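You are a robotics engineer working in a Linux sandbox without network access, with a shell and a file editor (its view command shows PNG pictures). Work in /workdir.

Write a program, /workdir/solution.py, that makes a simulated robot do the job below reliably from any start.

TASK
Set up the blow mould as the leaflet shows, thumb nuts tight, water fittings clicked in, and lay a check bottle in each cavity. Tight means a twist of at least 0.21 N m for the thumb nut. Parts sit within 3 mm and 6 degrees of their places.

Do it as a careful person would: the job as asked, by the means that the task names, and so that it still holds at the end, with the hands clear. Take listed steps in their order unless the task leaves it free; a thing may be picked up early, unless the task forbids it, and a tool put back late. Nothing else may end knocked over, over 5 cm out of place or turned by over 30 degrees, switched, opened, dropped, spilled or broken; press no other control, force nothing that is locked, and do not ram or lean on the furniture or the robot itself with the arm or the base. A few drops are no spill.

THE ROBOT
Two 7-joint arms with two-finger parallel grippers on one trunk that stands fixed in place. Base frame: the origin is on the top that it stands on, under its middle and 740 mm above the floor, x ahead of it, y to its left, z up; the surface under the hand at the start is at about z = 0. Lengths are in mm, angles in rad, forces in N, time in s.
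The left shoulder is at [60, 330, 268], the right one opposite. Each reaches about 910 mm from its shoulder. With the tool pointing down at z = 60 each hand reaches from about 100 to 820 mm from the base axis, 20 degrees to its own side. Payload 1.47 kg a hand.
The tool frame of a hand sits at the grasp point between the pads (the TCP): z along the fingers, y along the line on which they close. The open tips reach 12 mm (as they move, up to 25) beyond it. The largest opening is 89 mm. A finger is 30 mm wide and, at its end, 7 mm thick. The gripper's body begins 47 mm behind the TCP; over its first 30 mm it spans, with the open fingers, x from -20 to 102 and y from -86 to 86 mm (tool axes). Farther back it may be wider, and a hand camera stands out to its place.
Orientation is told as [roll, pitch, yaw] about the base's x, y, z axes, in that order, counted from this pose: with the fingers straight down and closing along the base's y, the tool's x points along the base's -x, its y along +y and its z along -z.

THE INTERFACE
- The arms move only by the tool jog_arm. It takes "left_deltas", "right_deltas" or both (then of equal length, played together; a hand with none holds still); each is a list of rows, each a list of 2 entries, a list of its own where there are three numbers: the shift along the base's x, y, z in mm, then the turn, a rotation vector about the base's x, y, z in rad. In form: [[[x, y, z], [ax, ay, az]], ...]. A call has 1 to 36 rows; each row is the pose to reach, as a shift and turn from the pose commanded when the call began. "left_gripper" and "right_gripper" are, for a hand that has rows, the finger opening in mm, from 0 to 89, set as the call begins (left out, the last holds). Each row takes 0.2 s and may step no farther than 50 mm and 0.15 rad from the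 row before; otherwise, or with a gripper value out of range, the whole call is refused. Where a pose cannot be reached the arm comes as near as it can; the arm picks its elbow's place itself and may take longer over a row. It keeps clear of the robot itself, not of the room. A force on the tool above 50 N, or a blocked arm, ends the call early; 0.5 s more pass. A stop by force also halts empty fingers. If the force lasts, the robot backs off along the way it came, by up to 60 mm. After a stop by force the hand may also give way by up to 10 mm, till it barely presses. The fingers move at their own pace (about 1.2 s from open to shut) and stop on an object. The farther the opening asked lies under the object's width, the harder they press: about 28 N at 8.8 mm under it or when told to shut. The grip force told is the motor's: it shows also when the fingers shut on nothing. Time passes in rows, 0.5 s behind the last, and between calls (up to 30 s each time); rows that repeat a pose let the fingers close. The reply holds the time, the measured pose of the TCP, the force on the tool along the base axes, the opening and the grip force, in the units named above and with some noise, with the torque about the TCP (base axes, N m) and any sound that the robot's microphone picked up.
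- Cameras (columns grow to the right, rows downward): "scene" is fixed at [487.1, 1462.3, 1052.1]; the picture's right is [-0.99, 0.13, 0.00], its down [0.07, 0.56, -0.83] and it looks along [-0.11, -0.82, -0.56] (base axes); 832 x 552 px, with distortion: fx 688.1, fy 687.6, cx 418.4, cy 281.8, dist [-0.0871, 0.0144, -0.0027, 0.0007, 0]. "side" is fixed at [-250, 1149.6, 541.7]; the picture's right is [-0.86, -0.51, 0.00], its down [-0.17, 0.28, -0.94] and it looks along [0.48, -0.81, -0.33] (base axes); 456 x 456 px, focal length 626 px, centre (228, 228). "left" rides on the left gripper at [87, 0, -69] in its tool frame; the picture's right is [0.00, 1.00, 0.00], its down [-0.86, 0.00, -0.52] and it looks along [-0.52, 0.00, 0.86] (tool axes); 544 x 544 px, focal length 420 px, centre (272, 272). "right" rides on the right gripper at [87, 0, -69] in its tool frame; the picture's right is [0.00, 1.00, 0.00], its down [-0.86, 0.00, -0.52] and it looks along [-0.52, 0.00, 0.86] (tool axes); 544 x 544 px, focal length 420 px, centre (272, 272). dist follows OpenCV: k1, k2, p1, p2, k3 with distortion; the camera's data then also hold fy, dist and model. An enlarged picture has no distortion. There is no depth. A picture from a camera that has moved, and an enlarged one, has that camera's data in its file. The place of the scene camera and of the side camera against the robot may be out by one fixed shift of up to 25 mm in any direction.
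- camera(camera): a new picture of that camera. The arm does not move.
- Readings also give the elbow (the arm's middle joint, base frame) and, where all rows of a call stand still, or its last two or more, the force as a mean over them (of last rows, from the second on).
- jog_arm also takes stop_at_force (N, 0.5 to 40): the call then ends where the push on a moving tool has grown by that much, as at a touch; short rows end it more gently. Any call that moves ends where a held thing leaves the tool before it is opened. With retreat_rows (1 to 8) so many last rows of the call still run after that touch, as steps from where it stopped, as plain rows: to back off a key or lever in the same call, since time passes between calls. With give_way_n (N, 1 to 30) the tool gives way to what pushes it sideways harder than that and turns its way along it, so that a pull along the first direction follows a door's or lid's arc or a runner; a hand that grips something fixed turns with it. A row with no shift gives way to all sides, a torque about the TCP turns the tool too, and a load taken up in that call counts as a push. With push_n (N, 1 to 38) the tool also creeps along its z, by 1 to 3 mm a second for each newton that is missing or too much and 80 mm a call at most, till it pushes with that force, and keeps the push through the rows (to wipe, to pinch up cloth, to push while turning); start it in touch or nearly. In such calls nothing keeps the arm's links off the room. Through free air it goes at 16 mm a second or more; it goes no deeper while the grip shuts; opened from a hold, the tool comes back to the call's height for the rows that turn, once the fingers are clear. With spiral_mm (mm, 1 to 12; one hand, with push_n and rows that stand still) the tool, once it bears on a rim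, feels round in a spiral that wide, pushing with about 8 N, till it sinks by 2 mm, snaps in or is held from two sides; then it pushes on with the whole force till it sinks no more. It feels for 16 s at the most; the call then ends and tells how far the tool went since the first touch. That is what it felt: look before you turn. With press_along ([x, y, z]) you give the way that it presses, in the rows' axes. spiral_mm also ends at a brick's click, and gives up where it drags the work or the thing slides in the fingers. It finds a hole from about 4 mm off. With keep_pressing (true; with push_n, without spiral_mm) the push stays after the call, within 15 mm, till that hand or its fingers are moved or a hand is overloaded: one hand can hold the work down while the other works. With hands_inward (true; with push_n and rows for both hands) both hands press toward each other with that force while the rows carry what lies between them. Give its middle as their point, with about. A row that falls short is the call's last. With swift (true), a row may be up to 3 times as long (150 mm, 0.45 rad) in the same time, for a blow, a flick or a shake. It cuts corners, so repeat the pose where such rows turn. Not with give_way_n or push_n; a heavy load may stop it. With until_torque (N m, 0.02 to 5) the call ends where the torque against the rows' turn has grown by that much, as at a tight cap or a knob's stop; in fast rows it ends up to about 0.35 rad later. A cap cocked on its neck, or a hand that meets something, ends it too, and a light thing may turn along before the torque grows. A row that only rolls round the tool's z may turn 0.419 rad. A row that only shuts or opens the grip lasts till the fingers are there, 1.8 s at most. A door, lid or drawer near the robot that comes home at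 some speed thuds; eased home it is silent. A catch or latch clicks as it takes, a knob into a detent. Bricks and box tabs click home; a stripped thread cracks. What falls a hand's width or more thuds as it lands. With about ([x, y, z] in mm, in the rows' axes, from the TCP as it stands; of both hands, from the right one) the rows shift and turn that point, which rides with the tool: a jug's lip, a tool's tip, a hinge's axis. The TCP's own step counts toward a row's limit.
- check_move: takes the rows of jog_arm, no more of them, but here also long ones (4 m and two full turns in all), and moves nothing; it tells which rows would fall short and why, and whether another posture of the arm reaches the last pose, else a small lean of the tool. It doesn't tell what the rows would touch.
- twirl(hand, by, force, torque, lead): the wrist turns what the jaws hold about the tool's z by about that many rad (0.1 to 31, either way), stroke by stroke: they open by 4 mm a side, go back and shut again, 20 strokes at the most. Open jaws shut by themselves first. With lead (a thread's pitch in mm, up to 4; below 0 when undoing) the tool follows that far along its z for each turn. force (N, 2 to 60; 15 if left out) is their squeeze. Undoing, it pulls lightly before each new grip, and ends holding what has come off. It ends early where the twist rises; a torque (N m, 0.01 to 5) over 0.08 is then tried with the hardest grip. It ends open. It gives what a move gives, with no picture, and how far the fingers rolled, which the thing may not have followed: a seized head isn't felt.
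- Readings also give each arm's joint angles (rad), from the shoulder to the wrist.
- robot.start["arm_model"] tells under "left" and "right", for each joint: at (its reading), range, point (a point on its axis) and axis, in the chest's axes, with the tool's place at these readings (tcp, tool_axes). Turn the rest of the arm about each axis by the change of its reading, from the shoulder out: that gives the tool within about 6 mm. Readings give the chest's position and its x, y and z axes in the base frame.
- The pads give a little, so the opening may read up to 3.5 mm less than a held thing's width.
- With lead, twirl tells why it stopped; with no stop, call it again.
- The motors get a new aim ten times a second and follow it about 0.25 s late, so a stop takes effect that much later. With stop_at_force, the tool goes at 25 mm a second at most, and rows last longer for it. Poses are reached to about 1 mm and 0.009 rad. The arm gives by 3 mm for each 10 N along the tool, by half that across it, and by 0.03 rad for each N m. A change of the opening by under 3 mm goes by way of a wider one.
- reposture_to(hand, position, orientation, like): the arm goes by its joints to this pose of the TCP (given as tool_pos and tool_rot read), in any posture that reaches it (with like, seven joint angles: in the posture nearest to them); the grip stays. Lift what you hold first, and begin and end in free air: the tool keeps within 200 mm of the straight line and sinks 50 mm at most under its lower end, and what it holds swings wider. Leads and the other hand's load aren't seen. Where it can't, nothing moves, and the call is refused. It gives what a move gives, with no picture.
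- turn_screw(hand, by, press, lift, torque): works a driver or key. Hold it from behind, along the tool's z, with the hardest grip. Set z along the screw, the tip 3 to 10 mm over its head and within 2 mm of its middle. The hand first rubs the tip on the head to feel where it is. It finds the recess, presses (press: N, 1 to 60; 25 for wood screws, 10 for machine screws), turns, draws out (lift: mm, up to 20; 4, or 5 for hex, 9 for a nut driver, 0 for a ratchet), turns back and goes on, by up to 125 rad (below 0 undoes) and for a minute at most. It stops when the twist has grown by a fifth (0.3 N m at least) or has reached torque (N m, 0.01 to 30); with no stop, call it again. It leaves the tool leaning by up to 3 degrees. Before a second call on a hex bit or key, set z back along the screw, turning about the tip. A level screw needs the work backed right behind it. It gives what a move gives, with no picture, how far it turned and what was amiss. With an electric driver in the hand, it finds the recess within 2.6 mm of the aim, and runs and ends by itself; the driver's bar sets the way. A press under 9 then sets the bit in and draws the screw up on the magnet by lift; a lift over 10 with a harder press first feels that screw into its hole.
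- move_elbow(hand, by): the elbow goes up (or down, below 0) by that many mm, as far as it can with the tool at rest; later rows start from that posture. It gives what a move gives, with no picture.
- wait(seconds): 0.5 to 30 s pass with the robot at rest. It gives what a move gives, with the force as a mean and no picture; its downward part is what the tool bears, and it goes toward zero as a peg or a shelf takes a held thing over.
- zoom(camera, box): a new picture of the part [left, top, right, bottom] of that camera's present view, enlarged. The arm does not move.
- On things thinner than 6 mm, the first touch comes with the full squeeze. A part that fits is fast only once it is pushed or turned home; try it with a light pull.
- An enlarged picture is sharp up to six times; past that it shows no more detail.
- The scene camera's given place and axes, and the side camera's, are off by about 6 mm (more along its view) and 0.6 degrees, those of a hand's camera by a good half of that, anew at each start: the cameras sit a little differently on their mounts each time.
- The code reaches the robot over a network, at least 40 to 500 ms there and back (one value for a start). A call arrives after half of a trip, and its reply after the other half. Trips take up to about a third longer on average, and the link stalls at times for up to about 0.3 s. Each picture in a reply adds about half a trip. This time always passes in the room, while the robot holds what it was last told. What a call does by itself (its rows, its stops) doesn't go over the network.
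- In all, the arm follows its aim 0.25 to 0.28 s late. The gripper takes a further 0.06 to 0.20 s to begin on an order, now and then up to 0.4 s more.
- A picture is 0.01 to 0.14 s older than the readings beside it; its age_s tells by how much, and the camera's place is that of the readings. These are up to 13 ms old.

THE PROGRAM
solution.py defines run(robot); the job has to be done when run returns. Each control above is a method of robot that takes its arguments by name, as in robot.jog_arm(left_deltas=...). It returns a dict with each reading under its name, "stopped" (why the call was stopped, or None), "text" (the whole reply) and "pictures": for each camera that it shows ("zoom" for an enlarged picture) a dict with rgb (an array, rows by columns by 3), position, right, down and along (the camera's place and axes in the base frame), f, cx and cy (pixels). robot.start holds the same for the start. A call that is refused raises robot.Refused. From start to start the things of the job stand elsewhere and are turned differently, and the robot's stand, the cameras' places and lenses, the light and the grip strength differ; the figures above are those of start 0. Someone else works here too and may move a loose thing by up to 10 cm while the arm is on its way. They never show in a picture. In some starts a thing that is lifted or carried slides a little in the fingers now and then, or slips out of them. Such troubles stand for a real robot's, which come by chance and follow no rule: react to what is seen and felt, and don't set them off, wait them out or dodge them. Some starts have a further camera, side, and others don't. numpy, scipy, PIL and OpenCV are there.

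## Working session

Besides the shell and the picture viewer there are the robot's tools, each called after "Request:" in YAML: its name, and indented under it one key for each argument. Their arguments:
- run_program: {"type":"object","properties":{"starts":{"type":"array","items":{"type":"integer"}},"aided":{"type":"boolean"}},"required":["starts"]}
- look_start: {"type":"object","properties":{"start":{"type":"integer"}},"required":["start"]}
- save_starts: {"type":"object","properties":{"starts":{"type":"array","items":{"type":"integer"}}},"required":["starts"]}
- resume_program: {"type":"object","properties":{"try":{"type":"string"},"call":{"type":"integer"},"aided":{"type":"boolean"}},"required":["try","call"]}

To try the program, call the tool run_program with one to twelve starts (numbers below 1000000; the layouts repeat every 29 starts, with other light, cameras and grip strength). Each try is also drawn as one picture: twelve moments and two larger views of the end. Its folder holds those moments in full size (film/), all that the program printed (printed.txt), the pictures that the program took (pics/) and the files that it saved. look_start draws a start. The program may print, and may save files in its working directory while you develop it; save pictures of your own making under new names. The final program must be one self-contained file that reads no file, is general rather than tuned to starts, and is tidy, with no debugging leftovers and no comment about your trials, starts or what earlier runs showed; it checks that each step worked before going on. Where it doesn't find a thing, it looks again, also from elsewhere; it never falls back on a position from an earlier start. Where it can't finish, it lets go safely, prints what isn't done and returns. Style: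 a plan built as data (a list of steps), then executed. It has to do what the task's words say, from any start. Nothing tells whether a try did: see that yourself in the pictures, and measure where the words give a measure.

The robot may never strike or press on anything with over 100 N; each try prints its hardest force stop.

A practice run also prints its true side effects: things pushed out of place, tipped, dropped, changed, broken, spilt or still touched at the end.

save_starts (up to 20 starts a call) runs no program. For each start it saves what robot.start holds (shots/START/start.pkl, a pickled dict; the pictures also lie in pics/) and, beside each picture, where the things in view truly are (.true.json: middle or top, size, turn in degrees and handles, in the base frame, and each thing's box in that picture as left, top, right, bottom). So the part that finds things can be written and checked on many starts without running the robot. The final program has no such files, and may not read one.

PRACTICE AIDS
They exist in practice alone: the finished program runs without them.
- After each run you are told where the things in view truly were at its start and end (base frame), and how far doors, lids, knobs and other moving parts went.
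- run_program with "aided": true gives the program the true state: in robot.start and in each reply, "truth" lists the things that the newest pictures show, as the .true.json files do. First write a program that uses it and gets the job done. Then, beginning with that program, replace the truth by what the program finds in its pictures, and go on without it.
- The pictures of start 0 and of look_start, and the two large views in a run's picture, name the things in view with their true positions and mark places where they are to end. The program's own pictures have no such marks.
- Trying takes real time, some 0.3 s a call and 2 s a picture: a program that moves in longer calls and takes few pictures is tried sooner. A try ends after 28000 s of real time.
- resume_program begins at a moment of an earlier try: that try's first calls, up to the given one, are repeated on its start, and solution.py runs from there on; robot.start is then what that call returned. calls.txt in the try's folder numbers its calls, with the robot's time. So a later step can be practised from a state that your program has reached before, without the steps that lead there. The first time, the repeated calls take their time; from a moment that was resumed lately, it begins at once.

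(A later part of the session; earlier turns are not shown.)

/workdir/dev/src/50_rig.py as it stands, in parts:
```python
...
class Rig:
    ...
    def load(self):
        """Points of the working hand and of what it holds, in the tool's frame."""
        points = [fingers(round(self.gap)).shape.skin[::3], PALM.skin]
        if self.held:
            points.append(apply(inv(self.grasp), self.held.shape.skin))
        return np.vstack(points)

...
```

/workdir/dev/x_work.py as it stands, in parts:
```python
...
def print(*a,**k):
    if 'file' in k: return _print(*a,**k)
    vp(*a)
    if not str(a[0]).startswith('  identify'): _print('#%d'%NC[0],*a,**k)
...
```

```bash
cd /workdir; head -c 1500 runs/025_start3/calls.txt; echo; grep -n -i "refus" runs/025_start3/calls.txt | head -20; ls runs/025_start3 | head -40
```

```text
1 2.6 s reposture_to
2 4.4 s reposture_to
3 6.2 s reposture_to
4 8.0 s reposture_to
5 9.8 s reposture_to
6 10.0 s camera
7 12.5 s reposture_to
8 15.7 s reposture_to
9 18.1 s reposture_to
10 21.3 s reposture_to
11 21.5 s camera
12 24.9 s reposture_to
13 25.1 s camera
14 27.5 s reposture_to
15 27.8 s camera
16 31.0 s reposture_to
17 34.0 s reposture_to
18 36.7 s reposture_to
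19 39.4 s reposture_to
20 39.6 s camera
21 47.0 s reposture_to
22 47.2 s camera
23 49.3 s reposture_to
24 49.5 s camera
25 52.6 s reposture_to
26 54.5 s reposture_to
27 54.8 s zoom
28 58.3 s reposture_to
29 58.5 s zoom
30 60.3 s reposture_to
31 60.5 s zoom
32 65.7 s reposture_to
33 68.5 s reposture_to
34 71.4 s reposture_to
35 73.6 s reposture_to
36 73.8 s zoom
37 78.7 s reposture_to
38 79.0 s zoom
39 81.6 s reposture_to
40 81.8 s zoom
41 90.1 s reposture_to
42 93.0 s reposture_to
43 95.8 s reposture_to
44 97.9 s reposture_to
45 98.1 s zoom
46 101.3 s reposture_to
47 101.5 s zoom
48 103.3 s reposture_to
49 103.5 s zoom
50 106.6 s reposture_to
51 106.8 s zoom
52 110.0 s reposture_to
53 110.2 s zoom
54 113.3 s reposture_to
55 113.5 s zoom
56 115.7 s reposture_to
57 117.2 s reposture_to
58 117.5 s zoom
59 120.4 s reposture_to
60 120.6 s zoom
61 123.5 s reposture_to
62 125.6 s reposture_to
63 125.8 s zoom
64 128.5 s reposture_to
65 128.7 s zoom
66 131.4 s reposture_to
67 131.7 s zoom
68 135.0 s reposture_to
69 135.2 s zoom
70 137.8 s reposture_to
71 140.5 s reposture_to
72 140.7 s zoom
73 144.7 s reposture_to
7
calls.txt
film
film.png
log.pkl
pics
printed.txt
snap123.pkl
snap148.pkl
snap173.pkl
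snap206.pkl
snap232.pkl
solution.py
verbose.txt
```

```bash
cd /workdir; grep -n "STEP" runs/025_start3/verbose.txt; awk '/STEP body insert on the blue/,0' runs/025_start3/verbose.txt | cut -c1-230 | head -70; sed -n 228,250p runs/025_start3/calls.txt
```

```text
95:== STEP base insert on the blue side call 123 real 279
120:== STEP base insert on the red side call 148 real 325
145:== STEP neck insert on the blue side call 173 real 373
179:== STEP neck insert on the red side call 206 real 444
205:== STEP body insert on the blue side call 232 real 497
== STEP body insert on the blue side call 232 real 497
 move body insert [ 103. -231.   19.] left c2.7(1.0 1.0 0.7) tilt 15->15 open 14 tip [ 2.  0. 23.] end [ 301. -183.   25.] 3s
body insert on the blue side: the arm finds no clear way.
   #233 repos l    -> [ 314.2 -309.2  205.2] F [-0.5  0.6  0.8] gap 88.8 
   #234 repos l    -> [ 179.1 -251.5  248.8] F [ 0.7  0.2 -0.5] gap 88.8 
   #235 repos l    -> [ 179.4 -252.   223.9] F [ 0.2  0.4 -0.5] gap 88.8 
   #237 repos l    -> [ 123.1 -155.3  223.1] F [-0.2  0.2  0.1] gap 88.8 
  identify#20 ['body'] [ 103. -231.   19.] -> body insert [ 103.4 -232.2   19. ] tilt 0 merit 0.88 0.4s
 move body insert [ 103. -232.   19.] left c4.9(1.0 3.3 0.7) tilt 15->15 open 14 tip [ 2.  0. 23.] end [ 301. -183.   25.] 3s
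body insert on the blue side: reposture_to was refused: it found no way there; nothing moved.
   #239 repos l    -> [ 123.4 -155.4  223.1] F [0.1 0.9 0.1] gap 88.8 
   #241 repos l    -> [ 179.4 -253.   223. ] F [ 0.4  0.2 -0.9] gap 88.8 
  identify#21 ['body'] [ 103. -232.   19.] -> body insert [ 103.3 -232.3   19. ] tilt 0 merit 0.88 0.5s
 move body insert [ 103. -232.   19.] right c5.2(1.5 2.5 0.8) tilt 30->30 open 14 tip [-5.  0. 28.] end [ 301. -183.   25.] 6s
   #243 repos l    -> [595.6 322.3 435.5] F [1.2 0.2 0.1] gap 88.8 
   #244 repos l    -> [115.4 832.1 409.1] F [-0.2 -0.1  0.1] gap 88.8 
   #245 repos r    -> [ 363.9 -551.9  334.8] F [-0.1 -1.  -0.4] gap 88.8 
   #246 repos r    -> [ 286.  -243.   296.4] F [-1.3 -0.2 -0.9] gap 88.8 
body insert on the blue side: reposture_to was refused: it found no way there; nothing moved.
   #247 repos r    -> [ 180.1 -212.3  224.3] F [ 0.2  0.8 -0.7] gap 88.8 
   #249 repos r    -> [  82.9 -156.7  223.5] F [ 0.4 -0.1  0.4] gap 88.8 
  identify#22 ['body'] [ 103. -232.   19.] -> body insert [ 103.2 -231.4   19. ] tilt 0 merit 0.85 0.4s
 move body insert [ 103. -231.   19.] right c5.6(1.3 2.5 1.8) tilt 30->30 open 14 tip [-3.  0. 26.] end [ 301. -183.   25.] 6s
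body insert on the blue side: reposture_to was refused: it found no way there; nothing moved.
   #251 repos r    -> [  83.2 -155.2  223.5] F [-0.6 -0.7 -0.1] gap 88.8 
   #253 repos r    -> [ 180.2 -252.2  223.4] F [0.6 0.3 0.2] gap 88.8 
  identify#23 ['body'] [ 103. -231.   19.] -> body insert [ 103.3 -231.4   19. ] tilt 0 merit 0.85 0.4s
 move body insert [ 103. -231.   19.] right c7.2(1.5 4.9 0.8) tilt 30->30 open 14 tip [-5.  0. 28.] end [ 301. -183.   25.] 14s
body insert on the blue side: reposture_to was refused: it found no way there; nothing moved.
   #255 repos r    -> [ 180.2 -210.8  224. ] F [-0.4 -0.3 -0.1] gap 88.8 
   #257 repos r    -> [  83.  -155.3  224.6] F [-0.8 -0.2 -0.3] gap 88.8 
  identify#24 ['body'] [ 103. -231.   19.] -> body insert [ 103.2 -231.3   19. ] tilt 0 merit 0.87 0.4s
 move body insert [ 103. -231.   19.] left c7.8(1.0 5.8 0.7) tilt 15->15 open 14 tip [ 2.  0. 23.] end [ 301. -183.   25.] 15s
   #259 repos r    -> [ 393.9 -314.2  315.2] F [-0.9 -0.6  0.3] gap 88.8 
   #260 repos r    -> [ 114.8 -831.6  409.7] F [-0.2  0.7  0.3] gap 88.8 
   #261 repos l    -> [603.7 281.2 377.1] F [-1.  -0.1 -0.5] gap 88.8 
body insert on the blue side: reposture_to was refused: it found no way there; nothing moved.
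   #262 repos l    -> [ 180.9 -251.2  223.8] F [-0.4  0.2 -0.5] gap 88.8 
   #264 repos l    -> [ 123.9 -155.2  223.1] F [ 0.4  1.  -0.9] gap 88.8 
  identify#25 ['body'] [ 103. -231.   19.] -> body insert [ 103.6 -232.    19. ] tilt 0 merit 0.87 0.5s
 move body insert [ 104. -232.   19.] right c8.3(1.7 5.0 1.4) tilt 30->30 open 14 tip [-2.  0. 30.] end [ 301. -183.   25.] 14s
   #266 repos l    -> [560.2 325.9 375.7] F [-0.9  0.  -0.4] gap 88.8 
   #267 repos l    -> [115.6 831.5 409.6] F [ 1.7 -0.5 -0.2] gap 88.8 
   #268 repos r    -> [ 334.1 -451.8  180.4] F [-0.2  0.6  0.1] gap 88.8 
body insert on the blue side: reposture_to was refused: it found no way there; nothing moved.
   #269 repos r    -> [ 276.4 -240.7  262.3] F [0.1 0.3 0.3] gap 88.8 
   #270 repos r    -> [ 160.  -176.1  223.9] F [0.4 0.4 0.7] gap 88.8 
   #272 repos r    -> [  60.3 -162.7  208.6] F [-0.3 -0.5 -0.6] gap 88.8 
   #273 repos r    -> [ -19.9 -198.8  197.3] F [0.6 0.3 0.1] gap 88.8 
  identify#26 ['body'] [ 104. -232.   19.] -> body insert [ 103.7 -231.1   19. ] tilt 0 merit 0.70 0.5s
 move body insert [ 104. -231.   19.] right c9.3(1.7 6.8 0.8) tilt 30->30 open 14 tip [ 2.  0. 30.] end [ 301. -183.   25.] 16s
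   #275 repos r    -> [  61.9 -200.   155.9] F [ 0.  -0.2  0.1] gap 88.8 
body insert on the blue side: reposture_to was refused: it found no way there; nothing moved.
   #276 repos r    -> [ 125.1 -155.   224.4] F [ 0.2  0.3 -0.7] gap 88.8 
   #278 repos r    -> [ 179.9 -251.6  223.6] F [ 0.8  0.  -0.1] gap 88.8 
  identify#27 ['body'] [ 104. -231.   19.] -> body insert [ 103.3 -231.3   19. ] tilt 0 merit 0.84 0.4s
 move body insert [ 103. -231.   19.] left c10.3(1.0 8.3 0.7) tilt 15->15 open 14 tip [ 2.  0. 23.] end [ 301. -183.   25.] 15s
   #280 repos r    -> [ 347.3 -445.2  321. ] F [-0.2  0.3  0.2] gap 88.8 
   #281 repos r    -> [ 116.  -830.8  409.9] F [-0.5 -0.2 -0.1] gap 88.8 
   #282 repos l    -> [603.1 284.4 378.2] F [-0.9 -0.1  0.4] gap 88.8 
body insert on the blue side: reposture_to was refused: it found no way there; nothing moved.
   #283 repos l    -> [ 181.1 -251.5  224.2] F [0.5 0.3 0.3] gap 88.8 
   #285 repos l    -> [ 125.7 -154.7  224.3] F [-0.4  0.5 -0.7] gap 88.8 
  identify#28 ['body'] [ 103. -231.   19.] -> body insert [ 103.5 -232.2   19. ] tilt 0 merit 0.88 0.5s
 move body insert [ 104. -232.   19.] right c10.9(1.7 7.5 1.4) tilt 30->30 open 14 tip [-2.  0. 30.] end [ 301. -183.   25.] 16s
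   #287 repos l    -> [560.8 325.2 376. ] F [ 0.5  0.  -0.2] gap 88.8 
   #288 repos l    -> [119.1 831.7 409. ] F [ 0.1  0.3 -0.5] gap 88.8 
   #289 repos r    -> [ 334.4 -451.   180.4] F [-0.5 -0.5  0. ] gap 88.8 
body insert on the blue side: reposture_to was refused: it found no way there; nothing moved.
   #290 repos r    -> [ 276.8 -240.9  262.2] F [-0.2  0.8 -0.2] gap 88.8 
228 453.9 s jog_arm
229 454.1 s zoom
230 459.0 s reposture_to
231 460.3 s jog_arm
232 460.5 s zoom
233 465.5 s reposture_to
234 470.1 s reposture_to
235 471.1 s reposture_to
236 471.3 s zoom
237 474.3 s reposture_to
238 474.5 s zoom
239 479.5 s reposture_to
240 479.7 s zoom
241 482.7 s reposture_to
242 482.9 s zoom
243 491.6 s reposture_to
244 493.8 s reposture_to
245 496.5 s reposture_to
246 499.1 s reposture_to
247 501.0 s reposture_to
248 501.2 s zoom
249 503.3 s reposture_to
250 503.5 s zoom
```

```bash
cd /workdir; awk '/STEP thumb nut on the near/,0' runs/025_start5/verbose.txt | cut -c1-250 | head -110
```

```text
== STEP thumb nut on the near stud call 349 real 939
 move thumb nut [ 152. -364.    7.] left c5.8(3.0 1.9 0.8) tilt 15->15 open 14 tip [-4.  0.  7.] end [440. 218.   0.] 4s
   #350 repos l    -> [ 337.7 -232.8  172.9] F [-0.5 -0.1  0. ] gap 88.7 
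   #351 repos l    -> [ 162.1 -364.1  106.2] F [ 0.  -0.4 -0.8] gap 88.7 
   #352 jog_a l [0. 0. 0.] 1 {'left_gripper': 41.4} -> [ 161.8 -364.6  106.7] F [0.5 0.  0.8] gap 41.7 left_mean force: [0.01, 0.09, -0.06]
  sight v96 thumb nut shift [-0.25  1.15 -0.  ] turn 0.000 merit 0.90
   #355 jog_a l [ -0.3   1.1 -59. ] 12 {'stop_at_force': 4.0} -> [ 161.8 -364.2   98.6] F [ 1.5 -0.6  0.6] gap 41.7 stops so far: 1 | stopped in row 3 (left hand): the arm was blocked (arm near the robot's body); the commanded pose is now the measure
thumb nut on the near stud: the hand met something on its way to the thumb nut.
   #356 jog_a l [-0.   0.   3.3] 1 {'stop_at_force': 15} -> [ 161.5 -364.   102.3] F [ 0.  -0.1  1.5] gap 41.7 stops so far: 1
   #357 repos l    -> [ 207.6 -307.4  211.3] F [-0.5  0.6  0.1] gap 41.7 stops so far: 1
   #358 jog_a l [0. 0. 0.] 1 {'left_gripper': 89.0} -> [ 206.8 -307.5  211.5] F [ 0.6 -0.7  0.4] gap 88.7 left_mean force: [-0.01, 0.0, -0.03] | stops so far: 1
   #360 repos l    -> [ 184.7 -239.   185.1] F [ 1.5  0.7 -0.3] gap 88.7 stops so far: 1
  identify#22 ['nut'] [ 151. -363.    7.] -> thumb nut [ 151.8 -363.9    7. ] tilt 0 merit 0.84 0.3s
 move thumb nut [ 152. -364.    7.] right c6.3(2.9 1.8 1.2) tilt 30->30 open 14 tip [ 6.  0. 11.] end [440. 218.   0.] 5s
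   #362 repos l    -> [610.2 331.7 390. ] F [-0.9  0.4  0. ] gap 88.7 stops so far: 1
   #363 repos l    -> [118.6 830.9 408.8] F [-0.3  0.4  0.6] gap 88.7 stops so far: 1
   #364 repos r    -> [ 290.3 -564.1  255.7] F [-0.5  0.3 -0.5] gap 88.5 stops so far: 1
   #365 repos r    -> [ 158.  -365.7  107.7] F [-0.3 -0.4  0.4] gap 88.5 stops so far: 1
   #366 jog_a r [0. 0. 0.] 1 {'right_gripper': 41.4} -> [ 158.  -365.8  107.7] F [ 0.8 -0.7 -0.2] gap 40.9 right_mean force: [-0.06, 0.16, -0.19] | stops so far: 1
  sight v99 thumb nut shift [-0.03 -0.37  0.  ] turn 0.000 merit 0.89
thumb nut on the near stud: the hand does not get at the thumb nut.
   #369 repos r    -> [ 228.2 -384.6  211.9] F [ 0.1 -0.1 -0.2] gap 41.1 stops so far: 1
   #370 jog_a r [0. 0. 0.] 1 {'right_gripper': 89.0} -> [ 228.1 -384.7  211.5] F [ 0.  -0.1  0.7] gap 88.7 right_mean force: [-0.05, -0.15, 0.24] | stops so far: 1
   #372 repos r    -> [ 117.9 -488.2  185.6] F [-0.7 -0.4  0.2] gap 88.7 stops so far: 1
  identify#23 ['nut'] [ 152. -364.    7.] -> thumb nut [ 151.7 -364.4    7. ] tilt 0 merit 0.83 0.2s
 move thumb nut [ 152. -364.    7.] left c7.0(2.7 2.6 1.4) tilt 45->45 open 6 tip [-9.  0. 15.] end [440. 218.   0.] 5s
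   #374 repos r    -> [ 144.7 -659.9  297.4] F [ 0.3 -0.4 -0.4] gap 88.7 stops so far: 1
   #375 repos r    -> [ 116.3 -832.1  409. ] F [-0.5 -0.9 -0.7] gap 88.7 stops so far: 1
   #376 repos l    -> [646.1 197.3 434.6] F [ 0.5  0.1 -0.6] gap 88.7 stops so far: 1
thumb nut on the near stud: reposture_to was refused: it found no way there; nothing moved.
   #377 repos l    -> [ 207.1 -308.9  211.7] F [ 0.7  0.1 -0.6] gap 88.7 stops so far: 1
   #379 repos l    -> [ 184.5 -240.2  185.6] F [0.9 0.3 0.3] gap 88.7 stops so far: 1
  identify#24 ['nut'] [ 152. -364.    7.] -> thumb nut [ 151.6 -364.     7. ] tilt 0 merit 0.83 0.3s
 move thumb nut [ 152. -364.    7.] left c7.1(3.3 2.1 1.7) tilt 15->15 open 6 tip [-11.   0.   5.] end [440. 218.   0.] 5s
thumb nut on the near stud: reposture_to was refused: it found no way there; nothing moved.
   #381 repos l    -> [ 207.8 -308.3  211.5] F [-0.9  1.1  0. ] gap 88.7 stops so far: 1
   #383 repos l    -> [ 185.  -240.2  185.5] F [-0.4 -0.1 -1. ] gap 88.7 stops so far: 1
  identify#25 ['nut'] [ 152. -364.    7.] -> thumb nut [ 151.7 -364.     7. ] tilt 0 merit 0.83 0.2s
 move thumb nut [ 152. -364.    7.] left c7.4(3.1 2.8 1.4) tilt 60->60 open 6 tip [-7.  0. 18.] end [440. 218.   0.] 6s
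   #385 repos l    -> [ 184.2 -241.   365.6] F [ 0.   0.2 -1. ] gap 88.7 stops so far: 1
thumb nut on the near stud: reposture_to was refused: it found no way there; nothing moved.
   #386 repos l    -> [ 207.6 -308.3  211.4] F [-0.6 -0.6  1.1] gap 88.7 stops so far: 1
   #388 repos l    -> [ 185.4 -240.5  185.5] F [-0.1 -0.9 -0.4] gap 88.7 stops so far: 1
  identify#26 ['nut'] [ 152. -364.    7.] -> thumb nut [ 151.5 -364.1    7. ] tilt 0 merit 0.83 0.2s
 move thumb nut [ 151. -364.    7.] right c8.3(2.7 3.9 1.3) tilt 45->45 open 6 tip [-9.  0. 15.] end [440. 218.   0.] 6s
   #390 repos l    -> [611.3 328.4 391.3] F [-0.3 -0.8 -0.2] gap 88.7 stops so far: 1
   #391 repos l    -> [115.7 830.  409. ] F [ 0.2 -0.3  0.7] gap 88.7 stops so far: 1
   #392 repos r    -> [ 313.3 -636.   349.8] F [-0.4  0.4  0.1] gap 88.7 stops so far: 1
   #393 repos r    -> [ 329.2 -404.3  264. ] F [ 0.1 -0.3  0. ] gap 88.7 stops so far: 1
thumb nut on the near stud: reposture_to was refused: it found no way there; nothing moved.
   #394 repos r    -> [ 171.7 -439.8  211.5] F [ 0.   0.8 -0.4] gap 88.7 stops so far: 1
   #396 repos r    -> [ 206.9 -308.   212. ] F [ 0.7 -0.6 -0.2] gap 88.7 stops so far: 1
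  identify#27 ['nut'] [ 151. -364.    7.] -> thumb nut [ 151.6 -364.6    7. ] tilt 0 merit 0.80 0.3s
 move thumb nut [ 152. -365.    7.] right c8.0(2.7 3.9 1.3) tilt 45->45 open 6 tip [-9.  0. 15.] end [440. 218.   0.] 7s
thumb nut on the near stud: reposture_to was refused: it found no way there; nothing moved.
   #398 repos r    -> [ 228.1 -344.2  212.2] F [0.5 0.2 0.1] gap 88.7 stops so far: 1
   #400 repos r    -> [ 171.9 -440.8  211.4] F [-0.3  0.1 -0.2] gap 88.7 stops so far: 1
  identify#28 ['nut'] [ 152. -365.    7.] -> thumb nut [ 151.7 -364.5    7. ] tilt 0 merit 0.82 0.3s
 move thumb nut [ 152. -365.    7.] right c8.1(2.7 3.0 2.4) tilt 30->30 open 14 tip [2. 0. 9.] end [440. 218.   0.] 7s
   #402 repos r    -> [ 159.2 -371.7  104.9] F [-0.3  0.  -0.1] gap 88.7 stops so far: 1
   #403 jog_a r [0. 0. 0.] 1 {'right_gripper': 41.4} -> [ 159.2 -371.8  105. ] F [ 0.1 -0.1  0.4] gap 41.3 right_mean force: [0.05, -0.07, -0.24] | stops so far: 1
  sight v112 thumb nut shift [0.   0.45 0.  ] turn 0.000 merit 0.88
thumb nut on the near stud: the hand does not get at the thumb nut.
   #406 repos r    -> [ 227.9 -384.7  212.1] F [ 0.5 -0.8 -1.3] gap 41.3 stops so far: 1
   #407 jog_a r [0. 0. 0.] 1 {'right_gripper': 89.0} -> [ 227.9 -384.7  211.8] F [ 0.   0.1 -1. ] gap 88.8 right_mean force: [0.07, -0.01, -0.09] | stops so far: 1
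   #409 repos r    -> [ 118.6 -487.9  185.6] F [ 0.8  0.6 -0.9] gap 88.8 stops so far: 1
  identify#29 ['nut'] [ 152. -364.    7.] -> thumb nut [ 151.6 -364.3    7. ] tilt 0 merit 0.84 0.3s
 move thumb nut [ 152. -364.    7.] right c8.4(2.9 4.3 1.2) tilt 30->30 open 14 tip [ 6.  0. 11.] end [440. 218.   0.] 6s
   #411 repos r    -> [ 157.7 -365.5  108.1] F [-0.6 -0.2  0.3] gap 88.8 stops so far: 1
   #412 jog_a r [0. 0. 0.] 1 {'right_gripper': 41.4} -> [ 157.7 -365.6  107.8] F [0.6 0.2 0.3] gap 41.1 right_mean force: [-0.05, -0.1, -0.03] | stops so far: 1
  sight v115 thumb nut shift [ 0.11 -0.13  0.  ] turn 0.000 merit 0.89
thumb nut on the near stud: the hand does not get at the thumb nut.
   #415 repos r    -> [ 228.1 -384.6  211.7] F [0.3 0.4 0.4] gap 41.1 stops so far: 1
   #416 jog_a r [0. 0. 0.] 1 {'right_gripper': 89.0} -> [ 228.2 -384.6  212. ] F [-0.6  0.1 -0.3] gap 88.8 right_mean force: [-0.06, 0.05, 0.06] | stops so far: 1
   #418 repos r    -> [ 118.1 -488.5  185.3] F [0.7 0.1 0. ] gap 88.8 stops so far: 1
  identify#30 ['nut'] [ 152. -364.    7.] -> thumb nut [ 151.7 -364.4    7. ] tilt 0 merit 0.83 0.3s
 move thumb nut [ 152. -364.    7.] left c8.7(3.0 4.5 0.9) tilt 15->15 open 14 tip [-4.  0.  7.] end [440. 218.   0.] 6s
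   #420 repos r    -> [ 143.8 -660.3  297.5] F [ 0.5  0.2 -0.8] gap 88.8 stops so far: 1
   #421 repos r    -> [ 117.  -832.2  409.4] F [-0.4  0.3  0.7] gap 88.8 stops so far: 1
   #422 repos l    -> [643.3 202.4 472.3] F [ 0.7  0.  -0.7] gap 88.7 stops so far: 1
   #423 repos l    -> [ 163.5 -364.4  108. ] F [ 0.  -0.1  0.4] gap 88.7 stops so far: 1
   #424 jog_a l [0. 0. 0.] 1 {'left_gripper': 41.4} -> [ 162.4 -363.8  106. ] F [ 0.3  0.9 -0.4] gap 41.6 left_mean force: [0.06, 0.05, -0.06] | stops so far: 1
  sight v118 thumb nut shift [-0.13  1.23  0.  ] turn 0.000 merit 0.89
   #427 jog_a l [ -0.1   1.2 -59. ] 12 {'stop_at_force': 4.0} -> [ 161.7 -364.4  105. ] F [-0.2 -0.5 -0.6] gap 41.6 stops so far: 2 | stopped in row 2 (left hand): the arm was blocked (arm near the robot's body); the commanded pose is now the measure
thumb nut on the near stud: the hand met something on its way to the thumb nut.
   #428 repos l    -> [ 207.1 -307.4  212. ] F [ 0.2 -1.1  0.4] gap 41.6 stops so far: 2
   #429 jog_a l [0. 0. 0.] 1 {'left_gripper': 89.0} -> [ 207.3 -307.4  211.6] F [ 0.5 -0.5 -1.2] gap 89.1 left_mean force: [0.08, -0.16, -0.03] | stops so far: 2
   #431 repos l    -> [ 185.  -239.2  185.1] F [-0.2  0.4  0.5] gap 89.1 stops so far: 2
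  identify#31 ['nut'] [ 152. -363.    7.] -> thumb nut [ 151.5 -364.3    7. ] tilt 0 merit 0.84 0.3s
 move thumb nut [ 152. -364.    7.] left c9.4(2.7 5.4 1.2) tilt 45->45 open 6 tip [-9.  0. 15.] end [440. 218.   0.] 6s
   #433 repos l    -> [195.8 -88.6 433.7] F [-0.3  0.   0. ] gap 89.1 stops so far: 2
   #434 repos l    -> [ 175.9 -258.5  301. ] F [-0.4 -0.1 -0.5] gap 89.1 stops so far: 2
thumb nut on the near stud: reposture_to was refused: it found no way there; nothing moved.
   #435 repos l    -> [ 206.9 -309.1  211.8] F [ 0.5 -0.7  0.3] gap 89.1 stops so far: 2
   #437 repos l    -> [ 184.8 -239.8  185. ] F [0.  0.3 0.1] gap 89.1 stops so far: 2
  identify#32 ['nut'] [ 152. -364.    7.] -> thumb nut [ 151.7 -364.     7. ] tilt 0 merit 0.84 0.2s
 move thumb nut [ 152. -364.    7.] left c9.6(3.3 4.6 1.7) tilt 15->15 open 6 tip [-11.   0.   5.] end [440. 218.   0.] 6s
thumb nut on the near stud: reposture_to was refused: it found no way there; nothing moved.
   #439 repos l    -> [ 207.8 -308.5  211.4] F [-0.1 -0.5 -0.5] gap 89.1 stops so far: 2
   #441 repos l    -> [ 184.5 -240.6  185.5] F [-0.2 -0.4 -0.4] gap 89.1 stops so far: 2
  identify#33 ['nut'] [ 152. -364.    7.] -> thumb nut [ 151.7 -364.     7. ] tilt 0 merit 0.83 0.2s
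Stopped: gave up on the thumb nut on the near stud.
Not done: thumb nut on the near stud.
Not done: blue water fitting on the blue side.
Not done: red water fitting on the red side.
Not done: guide bush on the blue side.
Not done: guide bush on the red side.
Not done: guide pin on the blue side.
Not done: guide pin on the red side.
Not done: check bottle on the blue side.
```

```bash
cd /workdir; ls dev runs | head -150; cat dev/src/20_things.py | head -140
```

```text
dev:
ba.py
base.py
build.py
ed.py
gt.py
kin.py
lib.py
m1.py
m2.py
m3.py
m4.py
measure.py
mont.py
ortho.py
src
src_023
t_arm.py
t_col.py
t_id.py
t_plan.py
t_ray.py
t_self.py
t_show.py
t_tmp.py
t_unex.py
t_v.py
truth.py
x_log.py
x_self.py
x_survey.py
x_t.py
x_work.py

runs:
003_start3
004_start0
005_start0
006_start0
007_start3
007_start4
008_start29
008_start30
008_start31
008_start32
008_start33
008_start34
008_start35
008_start36
008_start37
008_start38
008_start39
008_start40
009_start41
009_start42
009_start43
009_start44
009_start45
009_start46
009_start47
009_start48
009_start49
010_start50
010_start51
010_start52
010_start53
010_start54
010_start55
010_start56
010_start57
011_start0
012_start0
013_start0
014_start0
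015_start0
016_start0
017_start0
017_start2
018_start0
019_start0
020_start14
020_start19
020_start3
020_start4
020_start5
020_start7
021_start18
021_start4
022_start11
022_start14
022_start18
022_start25
022_start26
022_start27
022_start4
022_start5
023_start17
023_start2
023_start20
023_start6
024_start0
025_start0
025_start2
025_start3
025_start5
# ---------------------------------------------------------------- the things of the job

SIDES = (1, -1)
MOULD_TOP, POCKET_FLOOR, POCKET_END, POCKET_Y = 40.0, 24.6, 68.1, 67.9
STUD_X, STUD_TOP, PORT_X, GUIDE_X, HOLE_Y = 68.1, 58.2, -80.0, 28.0, 128.0
INSERT_HEIGHT, INSERT_WIDTH, STEP_HEIGHT = 38.0, 55.9, 15.5

# A way to take hold: the jaws' closing axis, the width, and points that lie midway between the faces.
Hold = namedtuple("Hold", "axis width patch")


@dataclass(eq=False)
class Kind:
    name: str
    shape: Shape
    colour: str = "grey"
    count: int = 1
    holds: tuple = ()
    likes: tuple = (np.eye(4),)     # the turns that leave it looking the same
    rests: tuple = ()               # its directions that may point up where it is let go, the usual one first
    is_round: bool = False
    berth: float = 0.0              # the room to leave around it


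@dataclass(eq=False)
class Thing:
    kind: Kind
    pose: np.ndarray
    views: tuple = ()
    merit: float = 0.0
    placed: bool = False
    rechecked: bool = False     # it was doubted once, and then found in the same place

    @property
    def shape(self):
        return self.kind.shape

    @property
    def middle(self):
        return apply(self.pose, self.shape.middle)

    @property
    def is_level(self):
        """Whether it rests in its usual way."""
        return abs((self.pose[:3, :3] @ self.kind.rests[0])[2] - 1) < 0.003


def bore(low, high, radius, **where):
    """A hole with a rim at each end."""
    return [Cone(low, high, radius, **where), Cone(low - 0.3, high + 0.3, radius, **where)]


def insert_kind(name, colour, block, step, cavity, flat_ends):
    sides, length = (-INSERT_WIDTH / 2, INSERT_WIDTH / 2), 2 * max(map(abs, block))
    solids = [Box(xs, sides, (0, height)) for xs, height in ((block, INSERT_HEIGHT), (step, STEP_HEIGHT)) if xs]
    where = dict(at=Z * INSERT_HEIGHT, axis=X)
    mouths = [Cone(x - 0.3, x + 0.3, r, **where) for x, r in cavity if x in block]
    lips = [line((a, s * r, INSERT_HEIGHT), (b, s * q, INSERT_HEIGHT), 2)
            for (a, r), (b, q) in zip(cavity, cavity[1:]) for s in SIDES]
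    across = grid(steps(*block, 2), [0], steps(0, INSERT_HEIGHT, 2))
    along = grid([0], steps(*sides, 2), steps(0, STEP_HEIGHT - 1, 2))
    holds = tuple(hold for s in SIDES for hold in (Hold(s * Y, INSERT_WIDTH, across), Hold(s * X, length, along)))
    likes = (np.eye(4),) if step else (np.eye(4), frame(axes=turn(Z * np.pi)))
    return Kind(name, Shape(solids, lathe(cavity, **where) + mouths, lips), colour, 2, holds, likes,
                (Z, *(-end for end in flat_ends)))


def round_kind(name, colour, count, profile, hollows, gripped, width, rests, **looks):
    holds = (Hold(Y, width, grid([0], [0], steps(*gripped, 1))),)
    likes = tuple(frame(axes=turn(Z * t)) for t in np.arange(24) * np.pi / 12)
    return Kind(name, Shape(lathe(profile), hollows, **{"pitch": 1.0, **looks}), colour, count, holds, likes,
                rests, True)


def fitting_kind(colour):
    profile = [(0, 3.8), (0.9, 4.7), (11, 4.7), (11, 8.87), (16, 8.87), (16, 8.45), (35.9, 8.45)]
    return round_kind(f"{colour} water fitting", colour, 1, profile, bore(20, 35.9, 2.9), (17, 35), 17.0, (Z, X))


def mould_shape():
    solids = [Box((-100, 100), (-150, 150), (0, MOULD_TOP)), Box((-70, 70), (-170, 170), (0, 8))]
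    hollows, marks = [], []
    for s in SIDES:
        solids += lathe([(MOULD_TOP, 3.8), (STUD_TOP - 1.7, 3.8), (STUD_TOP, 2.9)], at=(s * STUD_X, 0, 0))
        solids += [Cone(8, 12.5, 7.3, at=(x, s * 161, 0)) for x in (-50, 50)]
        across = (s * POCKET_Y - 28.5, s * POCKET_Y + 28.5)
        hollows += [Box((-POCKET_END, POCKET_END), across, (POCKET_FLOOR, z)) for z in (MOULD_TOP, MOULD_TOP + 1)]
        for x, radius in ((GUIDE_X, 6.1), (-GUIDE_X, 6.1), (PORT_X, 5.1)):
            hollows += bore(25, MOULD_TOP, radius, at=(x, s * HOLE_Y, 0))
        marks += [ring(np.array([PORT_X, s * HOLE_Y, MOULD_TOP]), radius, 2) for radius in (9.5, 13.8)]
    return Shape(solids, hollows, marks, pitch=3.0)


def tray_shape():
    solids = [Box((-120, 120), (-105, 105), (0, 18))]
    solids += [Box((40, 84), (y - 2.6, y + 2.6), (18, 24.5)) for y in (-59, -21, 21, 59)]
    solids += [Cone(18, 26, 2.7, at=(-80, y, 0)) for y in (26, 78)]
    holes = [(-24.5, y, 6.2) for y in (-78, -26, 26, 78)] + [(-80, y, 5.2) for y in (-78, -26)]
    return Shape(solids, [c for x, y, r in holes for c in bore(6, 18, r, at=(x, y, 0))], pitch=3.0)


BASE = insert_kind("base insert", "orange", (-2.86, 18.85), (-18.85, -2.86),
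                   [(10.7, 0), (10.7, 19.5), (15.3, 24), (18.85, 24)], [X])
NECK = insert_kind("neck insert", "grey", (-23.35, 7.4), (7.4, 23.35),
                   [(-23.35, 24.3), (-14.9, 17), (4.25, 17), (4.25, 10.9), (7.4, 10.9)], [-X])
BODY = insert_kind("body insert", "grey", (-24.9, 24.9), None, [(-24.9, 23.9), (24.9, 23.9)], [X, -X])
BAR = Kind("clamp bar", Shape([Box((-15, 15), (-105, 105), (-4, 4))], bore(-4, 4, 4.9), pitch=3.0), "grey", 2,
           (Hold(X, 30.0, grid([0], steps(-16, 16, 2), steps(-4, 4, 1))),),
           tuple(frame(axes=turn(axis * np.pi)) for axis in (0 * Z, X, Y, Z)), (Z, -Z))
NUT = round_kind("thumb nut", "brass", 2, [(0, 8), (4, 8), (4, 13.7), (14, 13.7)], bore(0, 14, 4.4),
                 (4, 14), 27.4, (Z, unit(Z + X), X, -Z))
PIN = round_kind("guide pin", "grey", 2, [(0, 4.8), (1, 5.8), (12.8, 5.8), (12.8, 9.9), (16.8, 9.9), (16.8, 6.95),
                                          (51.5, 6.95), (55.2, 4.7)], [], (18, 51), 14.0, (Z, X))
BUSH = round_kind("guide bush", "brass", 2, [(0, 4.8), (1.1, 5.85), (12.9, 5.85), (12.9, 9.9), (34.9, 9.9)],
                  bore(15, 34.9, 7.25), (13, 35), 20.0, (Z, X))
BLUE, RED = fitting_kind("blue"), fitting_kind("red")
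BOTTLE = round_kind("check bottle", "clear", 2, [(0, 19), (4.6, 23.2), (58.9, 23.2), (65.5, 16.6), (84.5, 16.6)], [],
                    (15, 55), 46.7, (X,), pitch=2.0, clear=True)
SMALL_KINDS = (BASE, NECK, BODY, NUT, PIN, BUSH, BLUE, RED, BOTTLE)

MOULD = Kind("mould", mould_shape())
TRAY = Kind("tray", tray_shape())
BAR_REST = Kind("bar rest", Shape([Box((-55, 55), (s * 65, s * 75), (0, 12)) for s in SIDES]
                                  + [Box((-5.5, 5.5), (-65, 65), (0, 5))], pitch=3.0))
LEAFLET = Kind("leaflet", Shape([Box((0, 3), (-210, 210), (0, 300))], pitch=8.0), berth=4)
LEAFLET_LEAN = turn(Y * np.radians(30))
ARM_COLUMN = Kind("arm column", Shape([Cone(0, 9, 63), Cone(9, 268, 46), Box((-112, -40), (-26, 26), (12, 56))],
                                      pitch=8.0), berth=14)
POLE = Kind("camera pole", Shape([Cone(0, 55, 49), Cone(55, 90, 36), Box((-130, 66), (-32, 32), (85, 110)),
                                  Box((-75, 20), (-20, 20), (110, 350)), Box((-170, -25), (-20, 20), (350, 900))],
                                 pitch=8.0), berth=4)
```

```bash
cd /workdir; ls runs/017*; cat runs/017*/printed.txt | cut -c1-300 | head -40; tail -60 runs/017*/solution.py | cut -c1-220
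```

```text
runs/017_start0:
calls.txt
film
film.png
log.pkl
pics
printed.txt
solution.py

runs/017_start2:
calls.txt
film
film.png
pics
printed.txt
solution.py
Traceback (most recent call last):
  File "<string>", line 23, in run
Refused: row 1 steps farther than a row can; nothing movedtail: option used in invalid context -- 6
```

```bash
cd /workdir; cat dev/x_self.py; cat dev/t_self.py; cat runs/017_start2/printed.txt | cut -c1-300 | head -30; python3 - <<'E'
import pickle
L=pickle.load(open('/workdir/runs/017_start0/log.pkl','rb'))
print(type(L), L.keys() if hasattr(L,'keys') else len(L))
E
```

```text
import pickle
def rpy(T): return Rotation.from_matrix(T[:3,:3]@HAND_DOWN).as_euler('xyz').tolist()
def run(robot):
    rng=np.random.default_rng(int(abs(robot.start['left_tool_pos'][0])*10)); out=[]
    robot.reposture_to(hand='left',position=[160,700,400],orientation=[0,0,2.0])
    a=Arm(robot.start,'right'); n=0
    while n<45:
        tg=[a.base,a.base,a.base,a.base,np.zeros(3),np.array([60,330.,0])][rng.integers(6)]
        az=rng.uniform(-1.5,.8) if tg[1]<-100 else rng.uniform(-.9,0); out_=np.array([np.cos(az),np.sin(az),0])
        tilt=rng.choice([0,0,.4,.8,1.1]); side=turn(Z*rng.uniform(-1,1))@out_
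        T=frame(tg+out_*290+Z*rng.uniform(105,130),turn(np.cross(Z,side)*tilt)@turn(Z*rng.uniform(0,6.28))@HAND_DOWN)
        if apply(T,PALM.skin)[:,2].min()<85: continue
        sw=rng.choice([0,0,.7,-.7,1.3,-1.3]); q,ok=a.solve(T[None],a.seeds(T[None],sw))
        if not ok[0] or a.own_clearance(a.balls(q[0]))<15: continue
        try: r=robot.reposture_to(hand='right',position=T[:3,3].tolist(),orientation=rpy(T),like=q[0].tolist())
        except robot.Refused as e: print('refused',e,a.own_clearance(a.balls(q[0]))); n+=.3; continue
        q0=r['right_joint angles']; n+=1
        rows=[[(-out_*20*(i+1)).tolist(),[0,0,0]] for i in range(12)]
        c=robot.check_move(right_deltas=rows)['text']
        r=robot.jog_arm(right_deltas=rows,right_gripper=30)
        out.append(dict(T=T,tg=tg,tilt=tilt,q=q[0],q0=q0,q1=r['right_joint angles'],p=r['right_tool_pos'],c=c,text=r['text'],stopped=r['stopped']))
        back=T[:3,3]-r['right_tool_pos']
        robot.jog_arm(right_deltas=[[(back*(i+1)/6).tolist(),[0,0,0]] for i in range(6)])
    pickle.dump((robot.start['arm_model'],robot.start['chest position'],out),open('log.pkl','wb'))
exec(open('/workdir/dev/lib.py').read())
m,c,out=pickle.load(open('runs/017_start0/log.pkl','rb'))
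st={'arm_model':m,'chest position':c}; a=Arm(st,'right')
fixed=[Thing(ARM_COLUMN,frame(a.base)),Thing(ARM_COLUMN,frame((60,330,0))),Thing(POLE,frame())]
for o in out:
    q=np.array(o['q1']); B=a.balls(q); i,j=a.ball_pairs; d=norm(B[i]-B[j],axis=1)-a.ball_radii[i]-a.ball_radii[j]; k=d.argmin()
    T=a.pose(q); P=np.vstack([apply(T,PALM.skin),apply(T,finger_shape(30).skin)]); dist=a.ball_joints>=4
    fx=[min(t.shape.distance(apply(inv(t.pose),P)).min(),(t.shape.distance(apply(inv(t.pose),B[dist]))-a.ball_radii[dist]).min()) for t in fixed]
    print('tg%4d tilt%.1f'%(o['tg'][1],o['tilt']),'dq%.2f'%abs(o['q']-o['q0']).max(),'r%4d dz%3d'%(norm((o['p']-o['tg'])[:2]),o['p'][2]-o['T'][2,3]),'own%4d (%d,%d)'%(d[k],a.ball_joints[i[k]],a.ball_joints[j[k]]),'fix%4d'%min(fx),np.round(q,1),o['c'][28:36],(o['stopped'] or '')[:60])
Traceback (most recent call last):
  File "<string>", line 23, in run
Refused: row 1 steps farther than a row can; nothing moved
<class 'tuple'> 3
```

```bash
cd /workdir; python3 - <<'E'
import pickle,re,collections
m,c,out=pickle.load(open('/workdir/runs/017_start0/log.pkl','rb'))
seen=collections.Counter()
for o in out:
    k=re.sub(r'[-\d.]+','N',o['c'])
    if k not in seen: print(o['c'][:700]); print('---')
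    seen[k]+=1
E
sed -i 's/finger_shape(30)/fingers(30).shape/' dev/t_self.py; python3 dev/t_self.py | cut -c1-200
```

```text
right hand would fall short: row 9, 10, 11, 12 (row 9: the arm would meet the robot's body; short by 19.0 mm and 0.0 rad; no clear posture reaches the last pose from here)
---
right hand would fall short: row 9, 10, 11, 12 (row 9: joint 2, 4 at its end (1 is at the shoulder); short by 17.0 mm and 0.0 rad; no clear posture reaches the last pose from here)
---
right hand would fall short: row 9, 10, 11, 12 (row 9: the arm would meet the other arm; short by 15.0 mm and 0.0 rad; no clear posture reaches the last pose from here)
---
right hand would fall short: row 8, 9, 10, 11, 12 (row 8: joint 4 at its end (1 is at the shoulder); short by 10.0 mm and 0.0 rad; no clear posture reaches the last pose from here)
---
right hand would fall short: row 10, 11, 12 (row 10: the arm would meet the robot's body; short by 13.0 mm and 0.0 rad; no clear posture reaches the last pose from here)
---
right hand would fall short: row 12 (row 12: the arm would meet the robot's body; short by 11.0 mm and 0.0 rad; no clear posture reaches the last pose from here)
---
every row is in reach
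---
right hand would fall short: row 8, 9, 10, 11, 12 (row 8: joint 4, 7 at its end (1 is at the shoulder); short by 7.0 mm and 0.0 rad; no clear posture reaches the last pose from here)
---
right hand would fall short: row 8, 9, 10, 11, 12 (row 8: the arm would meet the robot's body; short by 4.0 mm and 0.0 rad; no clear posture reaches the last pose from here)
---
right hand would fall short: row 12 (row 12: the arm would meet the robot's body; short by 6.0 mm and 0.0 rad; no clear posture reaches the last pose from here; it does with the tool turned by [-0.122, 0.227, 0.0] rad about the base axes)
---
right hand would fall short: row 10, 11, 12 (row 10: the arm would meet the robot's body; short by 16.0 mm and 0.0 rad; no clear posture reaches the last pose from here; it does with the tool turned by [-0.227, 0.122, 0.0] rad about the base axes)
---
right hand would fall short: row 7, 8, 9, 10, 11, 12 (row 7: the arm would meet the robot's body; short by 21.0 mm and 0.0 rad; no clear posture reaches the last pose from here)
---
tg-329 tilt0.4 dq0.08 r 129 dz  0 own  51 (4,6) fix  40 [-0.8 -0.8 -0.   3.   0.1  1.3  1.3]  row 9,  
tg-329 tilt0.0 dq0.08 r 126 dz  1 own  21 (1,4) fix  20 [-0.5 -2.  -0.9  3.2 -0.9  2.   0.1]  row 9,  
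tg 330 tilt0.0 dq0.09 r 124 dz  0 own  52 (4,6) fix  15 [ 1.8  0.5 -0.5  1.7  0.3  0.9 -2.2]  row 9,  
tg-329 tilt0.0 dq0.01 r 140 dz  0 own  19 (1,4) fix  34 [ 0.6 -1.9 -0.9  3.2 -0.9  1.9  2.2]  row 8,  
tg-329 tilt0.0 dq0.02 r 131 dz  0 own  20 (1,4) fix  25 [-0.1 -2.  -0.9  3.2 -0.9  2.   1.1]  row 9,  
tg-329 tilt0.8 dq0.00 r 101 dz  0 own  52 (4,6) fix  18 [ 0.8  0.8 -1.9  2.8  0.4  1.6  1.9]  row 10, 
tg 330 tilt0.0 dq0.01 r 123 dz  0 own  52 (4,6) fix  17 [ 1.3  0.7  0.1  1.3 -0.   1.1  1.8]  row 9,  
tg   0 tilt0.0 dq0.01 r  61 dz  0 own  39 (1,4) fix -17 [ 0.3 -1.2  1.3  2.7  1.1  1.4  3.1]  row 12  
tg-329 tilt0.8 dq0.06 r 100 dz  0 own  31 (1,6) fix  26 [-0.8 -0.5  0.5  2.8  0.3  1.6  2.3]  row 10, 
tg 330 tilt0.4 dq2.07 r 528 dz-40 own  59 (4,6) fix 273 [-0.4  0.5  1.   2.1 -0.3  1.2  0.1]  stopped in row 4 (right hand): the force on the tool passed 
tg-329 tilt0.0 dq0.05 r 136 dz  1 own  25 (1,4) fix  12 [-0.7 -1.7 -0.6  3.2 -0.6  1.6  3.1]  row 8,  
tg-329 tilt0.0 dq0.05 r 133 dz  0 own  24 (1,6) fix  27 [ 0.1 -1.7 -0.6  3.2 -0.6  1.7  2.1]  row 8,  
tg-329 tilt0.4 dq0.01 r 120 dz -1 own  51 (4,6) fix  28 [-0.4 -1.1 -0.5  3.  -0.2  1.4  1.5]  row 9,  
tg   0 tilt0.4 dq0.07 r  57 dz  0 own  52 (4,6) fix -12 [ 1.  -0.3  0.4  2.8  0.7  0.8 -1.1]  row 12  
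tg-329 tilt0.4 dq0.08 r 109 dz  0 own  48 (1,6) fix  20 [ 0.5 -1.  -0.4  3.  -0.4  1.5  1.7]  row 10, 
tg 330 tilt0.0 dq0.03 r 125 dz  0 own  53 (4,6) fix  18 [ 0.9  0.6  0.6  1.7 -0.4  1.   2.3]  row 9,  
tg 330 tilt0.4 dq0.02 r 114 dz  0 own  59 (4,6) fix  26 [ 2.1  0.5 -0.8  2.   1.   0.6  3.1]  row 9,  
tg-329 tilt0.8 dq0.09 r 104 dz  0 own  45 (1,6) fix  29 [-1.6 -0.4  0.5  2.9  0.3  1.5  2.2]  row 10, 
tg-329 tilt0.8 dq0.05 r 104 dz  0 own  51 (4,6) fix  24 [ 0.6 -0.5 -0.7  2.8 -0.   1.5  1. ]  row 10, 
tg-329 tilt0.4 dq0.01 r 121 dz  0 own  31 (1,6) fix  19 [-0.1 -1.   0.4  3.   0.5  1.5  1.9]  row 10, 
tg-329 tilt0.0 dq0.03 r 121 dz  1 own  21 (1,6) fix  15 [-0.5 -2.  -0.8  3.2 -0.8  2.   1.6]  row 9,  
tg-329 tilt0.8 dq0.00 r 102 dz  0 own  51 (4,6) fix  21 [ 1.  -0.4  0.1  2.8 -0.2  1.5 -1.4]  row 10, 
tg-329 tilt0.4 dq0.01 r  98 dz  0 own  42 (1,6) fix  24 [-0.1 -1.  -0.1  3.1  0.1  1.5 -0.8]  row 10, 
tg-329 tilt0.4 dq0.07 r 140 dz  0 own  11 (1,6) fix  20 [-1.3 -0.9 -0.1  3.   0.2  1.3 -2.9]  row 8,  
tg-329 tilt0.8 dq0.06 r 106 dz  0 own  52 (4,6) fix  26 [-0.8 -0.4  0.6  2.8  0.3  1.5  1.9]  row 10, 
tg-329 tilt0.8 dq0.03 r 103 dz  0 own  22 (1,6) fix  24 [-1.2  0.7  2.1  2.8 -0.5  1.7 -0.5]  row 10, 
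tg-329 tilt0.4 dq0.03 r 104 dz  0 own  18 (1,6) fix  18 [-1.8 -1.1  0.7  3.   0.5  1.6  1.4]  row 10, 
tg   0 tilt1.1 dq0.11 r  51 dz  0 own  12 (1,4) fix -12 [ 0.9 -0.3  0.1  3.1  1.6  1.1 -2.1]  
tg-329 tilt0.4 dq0.09 r 100 dz  0 own  -2 (1,6) fix  21 [-1.2 -1.3  0.6  3.1  0.6  1.7 -1.2]  row 10, 
tg-329 tilt1.1 dq0.07 r 104 dz  0 own  52 (4,6) fix  26 [ 1.1  0.  -0.6  2.6 -0.   1.6 -1.2]  row 10, 
tg-329 tilt1.1 dq0.01 r 107 dz  0 own  51 (4,6) fix  26 [-0.7 -0.   0.   2.6 -0.1  1.6 -1.5]  row 10, 
tg   0 tilt0.0 dq0.02 r  55 dz  0 own  52 (4,6) fix -24 [ 1.2 -0.5  0.5  2.8  0.3  0.8 -2.2]  row 12  
tg   0 tilt0.0 dq0.01 r 105 dz  0 own  52 (4,6) fix -32 [ 1.1 -0.5  0.4  2.8  0.2  0.8 -1.4]  row 10, 
tg-329 tilt0.0 dq0.04 r 128 dz  0 own  23 (1,4) fix  18 [-0.1 -1.9 -0.8  3.2 -0.8  1.9  2.8]  row 9,  
tg-329 tilt0.4 dq0.02 r 100 dz  0 own  27 (1,6) fix  15 [-1.1 -1.1 -0.5  3.1 -0.2  1.5  2.6]  row 10, 
tg-329 tilt0.8 dq0.01 r 106 dz  0 own  52 (4,6) fix  23 [ 1.1  0.8 -1.9  2.8  0.4  1.6  1.8]  row 10, 
tg-329 tilt1.1 dq2.80 r 103 dz-38 own  58 (4,6) fix  30 [-0.8  0.3 -0.4  2.5  0.1  1.6 -0.1]  row 7,  
tg   0 tilt0.0 dq0.01 r  71 dz  0 own  51 (1,4) fix -15 [ 0.3 -0.8  1.2  2.7  0.9  1.   2.4]  row 12  
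tg-329 tilt0.4 dq0.01 r 132 dz  0 own  22 (1,6) fix   8 [-1.5 -0.7 -0.   3.   0.   1.3  2.9]  row 9,  
tg-329 tilt0.0 dq0.02 r 162 dz  0 own  27 (1,6) fix  15 [-1.4 -1.3 -0.   3.1 -0.   1.3  2.7]  row 7,  
tg-329 tilt0.0 dq0.05 r 140 dz  0 own  20 (1,4) fix  34 [ 0.5 -1.8 -0.9  3.2 -0.9  1.8  2.3]  row 8,  
tg   0 tilt0.8 dq0.03 r 158 dz  0 own   7 (1,4) fix  22 [ 0.7 -0.6  0.3  3.1  1.5  0.8 -1.6]  row 7,  
tg   0 tilt0.4 dq0.02 r  65 dz  0 own  55 (4,6) fix -12 [ 1.  -0.3  0.4  2.7  0.6  1.  -0.5]  row 12  
tg-329 tilt1.1 dq0.03 r 100 dz  0 own  52 (4,6) fix  18 [-0.9 -0.1  0.1  2.7 -0.2  1.6  2. ]  row 10, 
tg-329 tilt0.0 dq0.04 r 125 dz  0 own  22 (1,4) fix  17 [ 0.6 -2.  -0.8  3.2 -0.8  2.   0.7]  row 9,  
```

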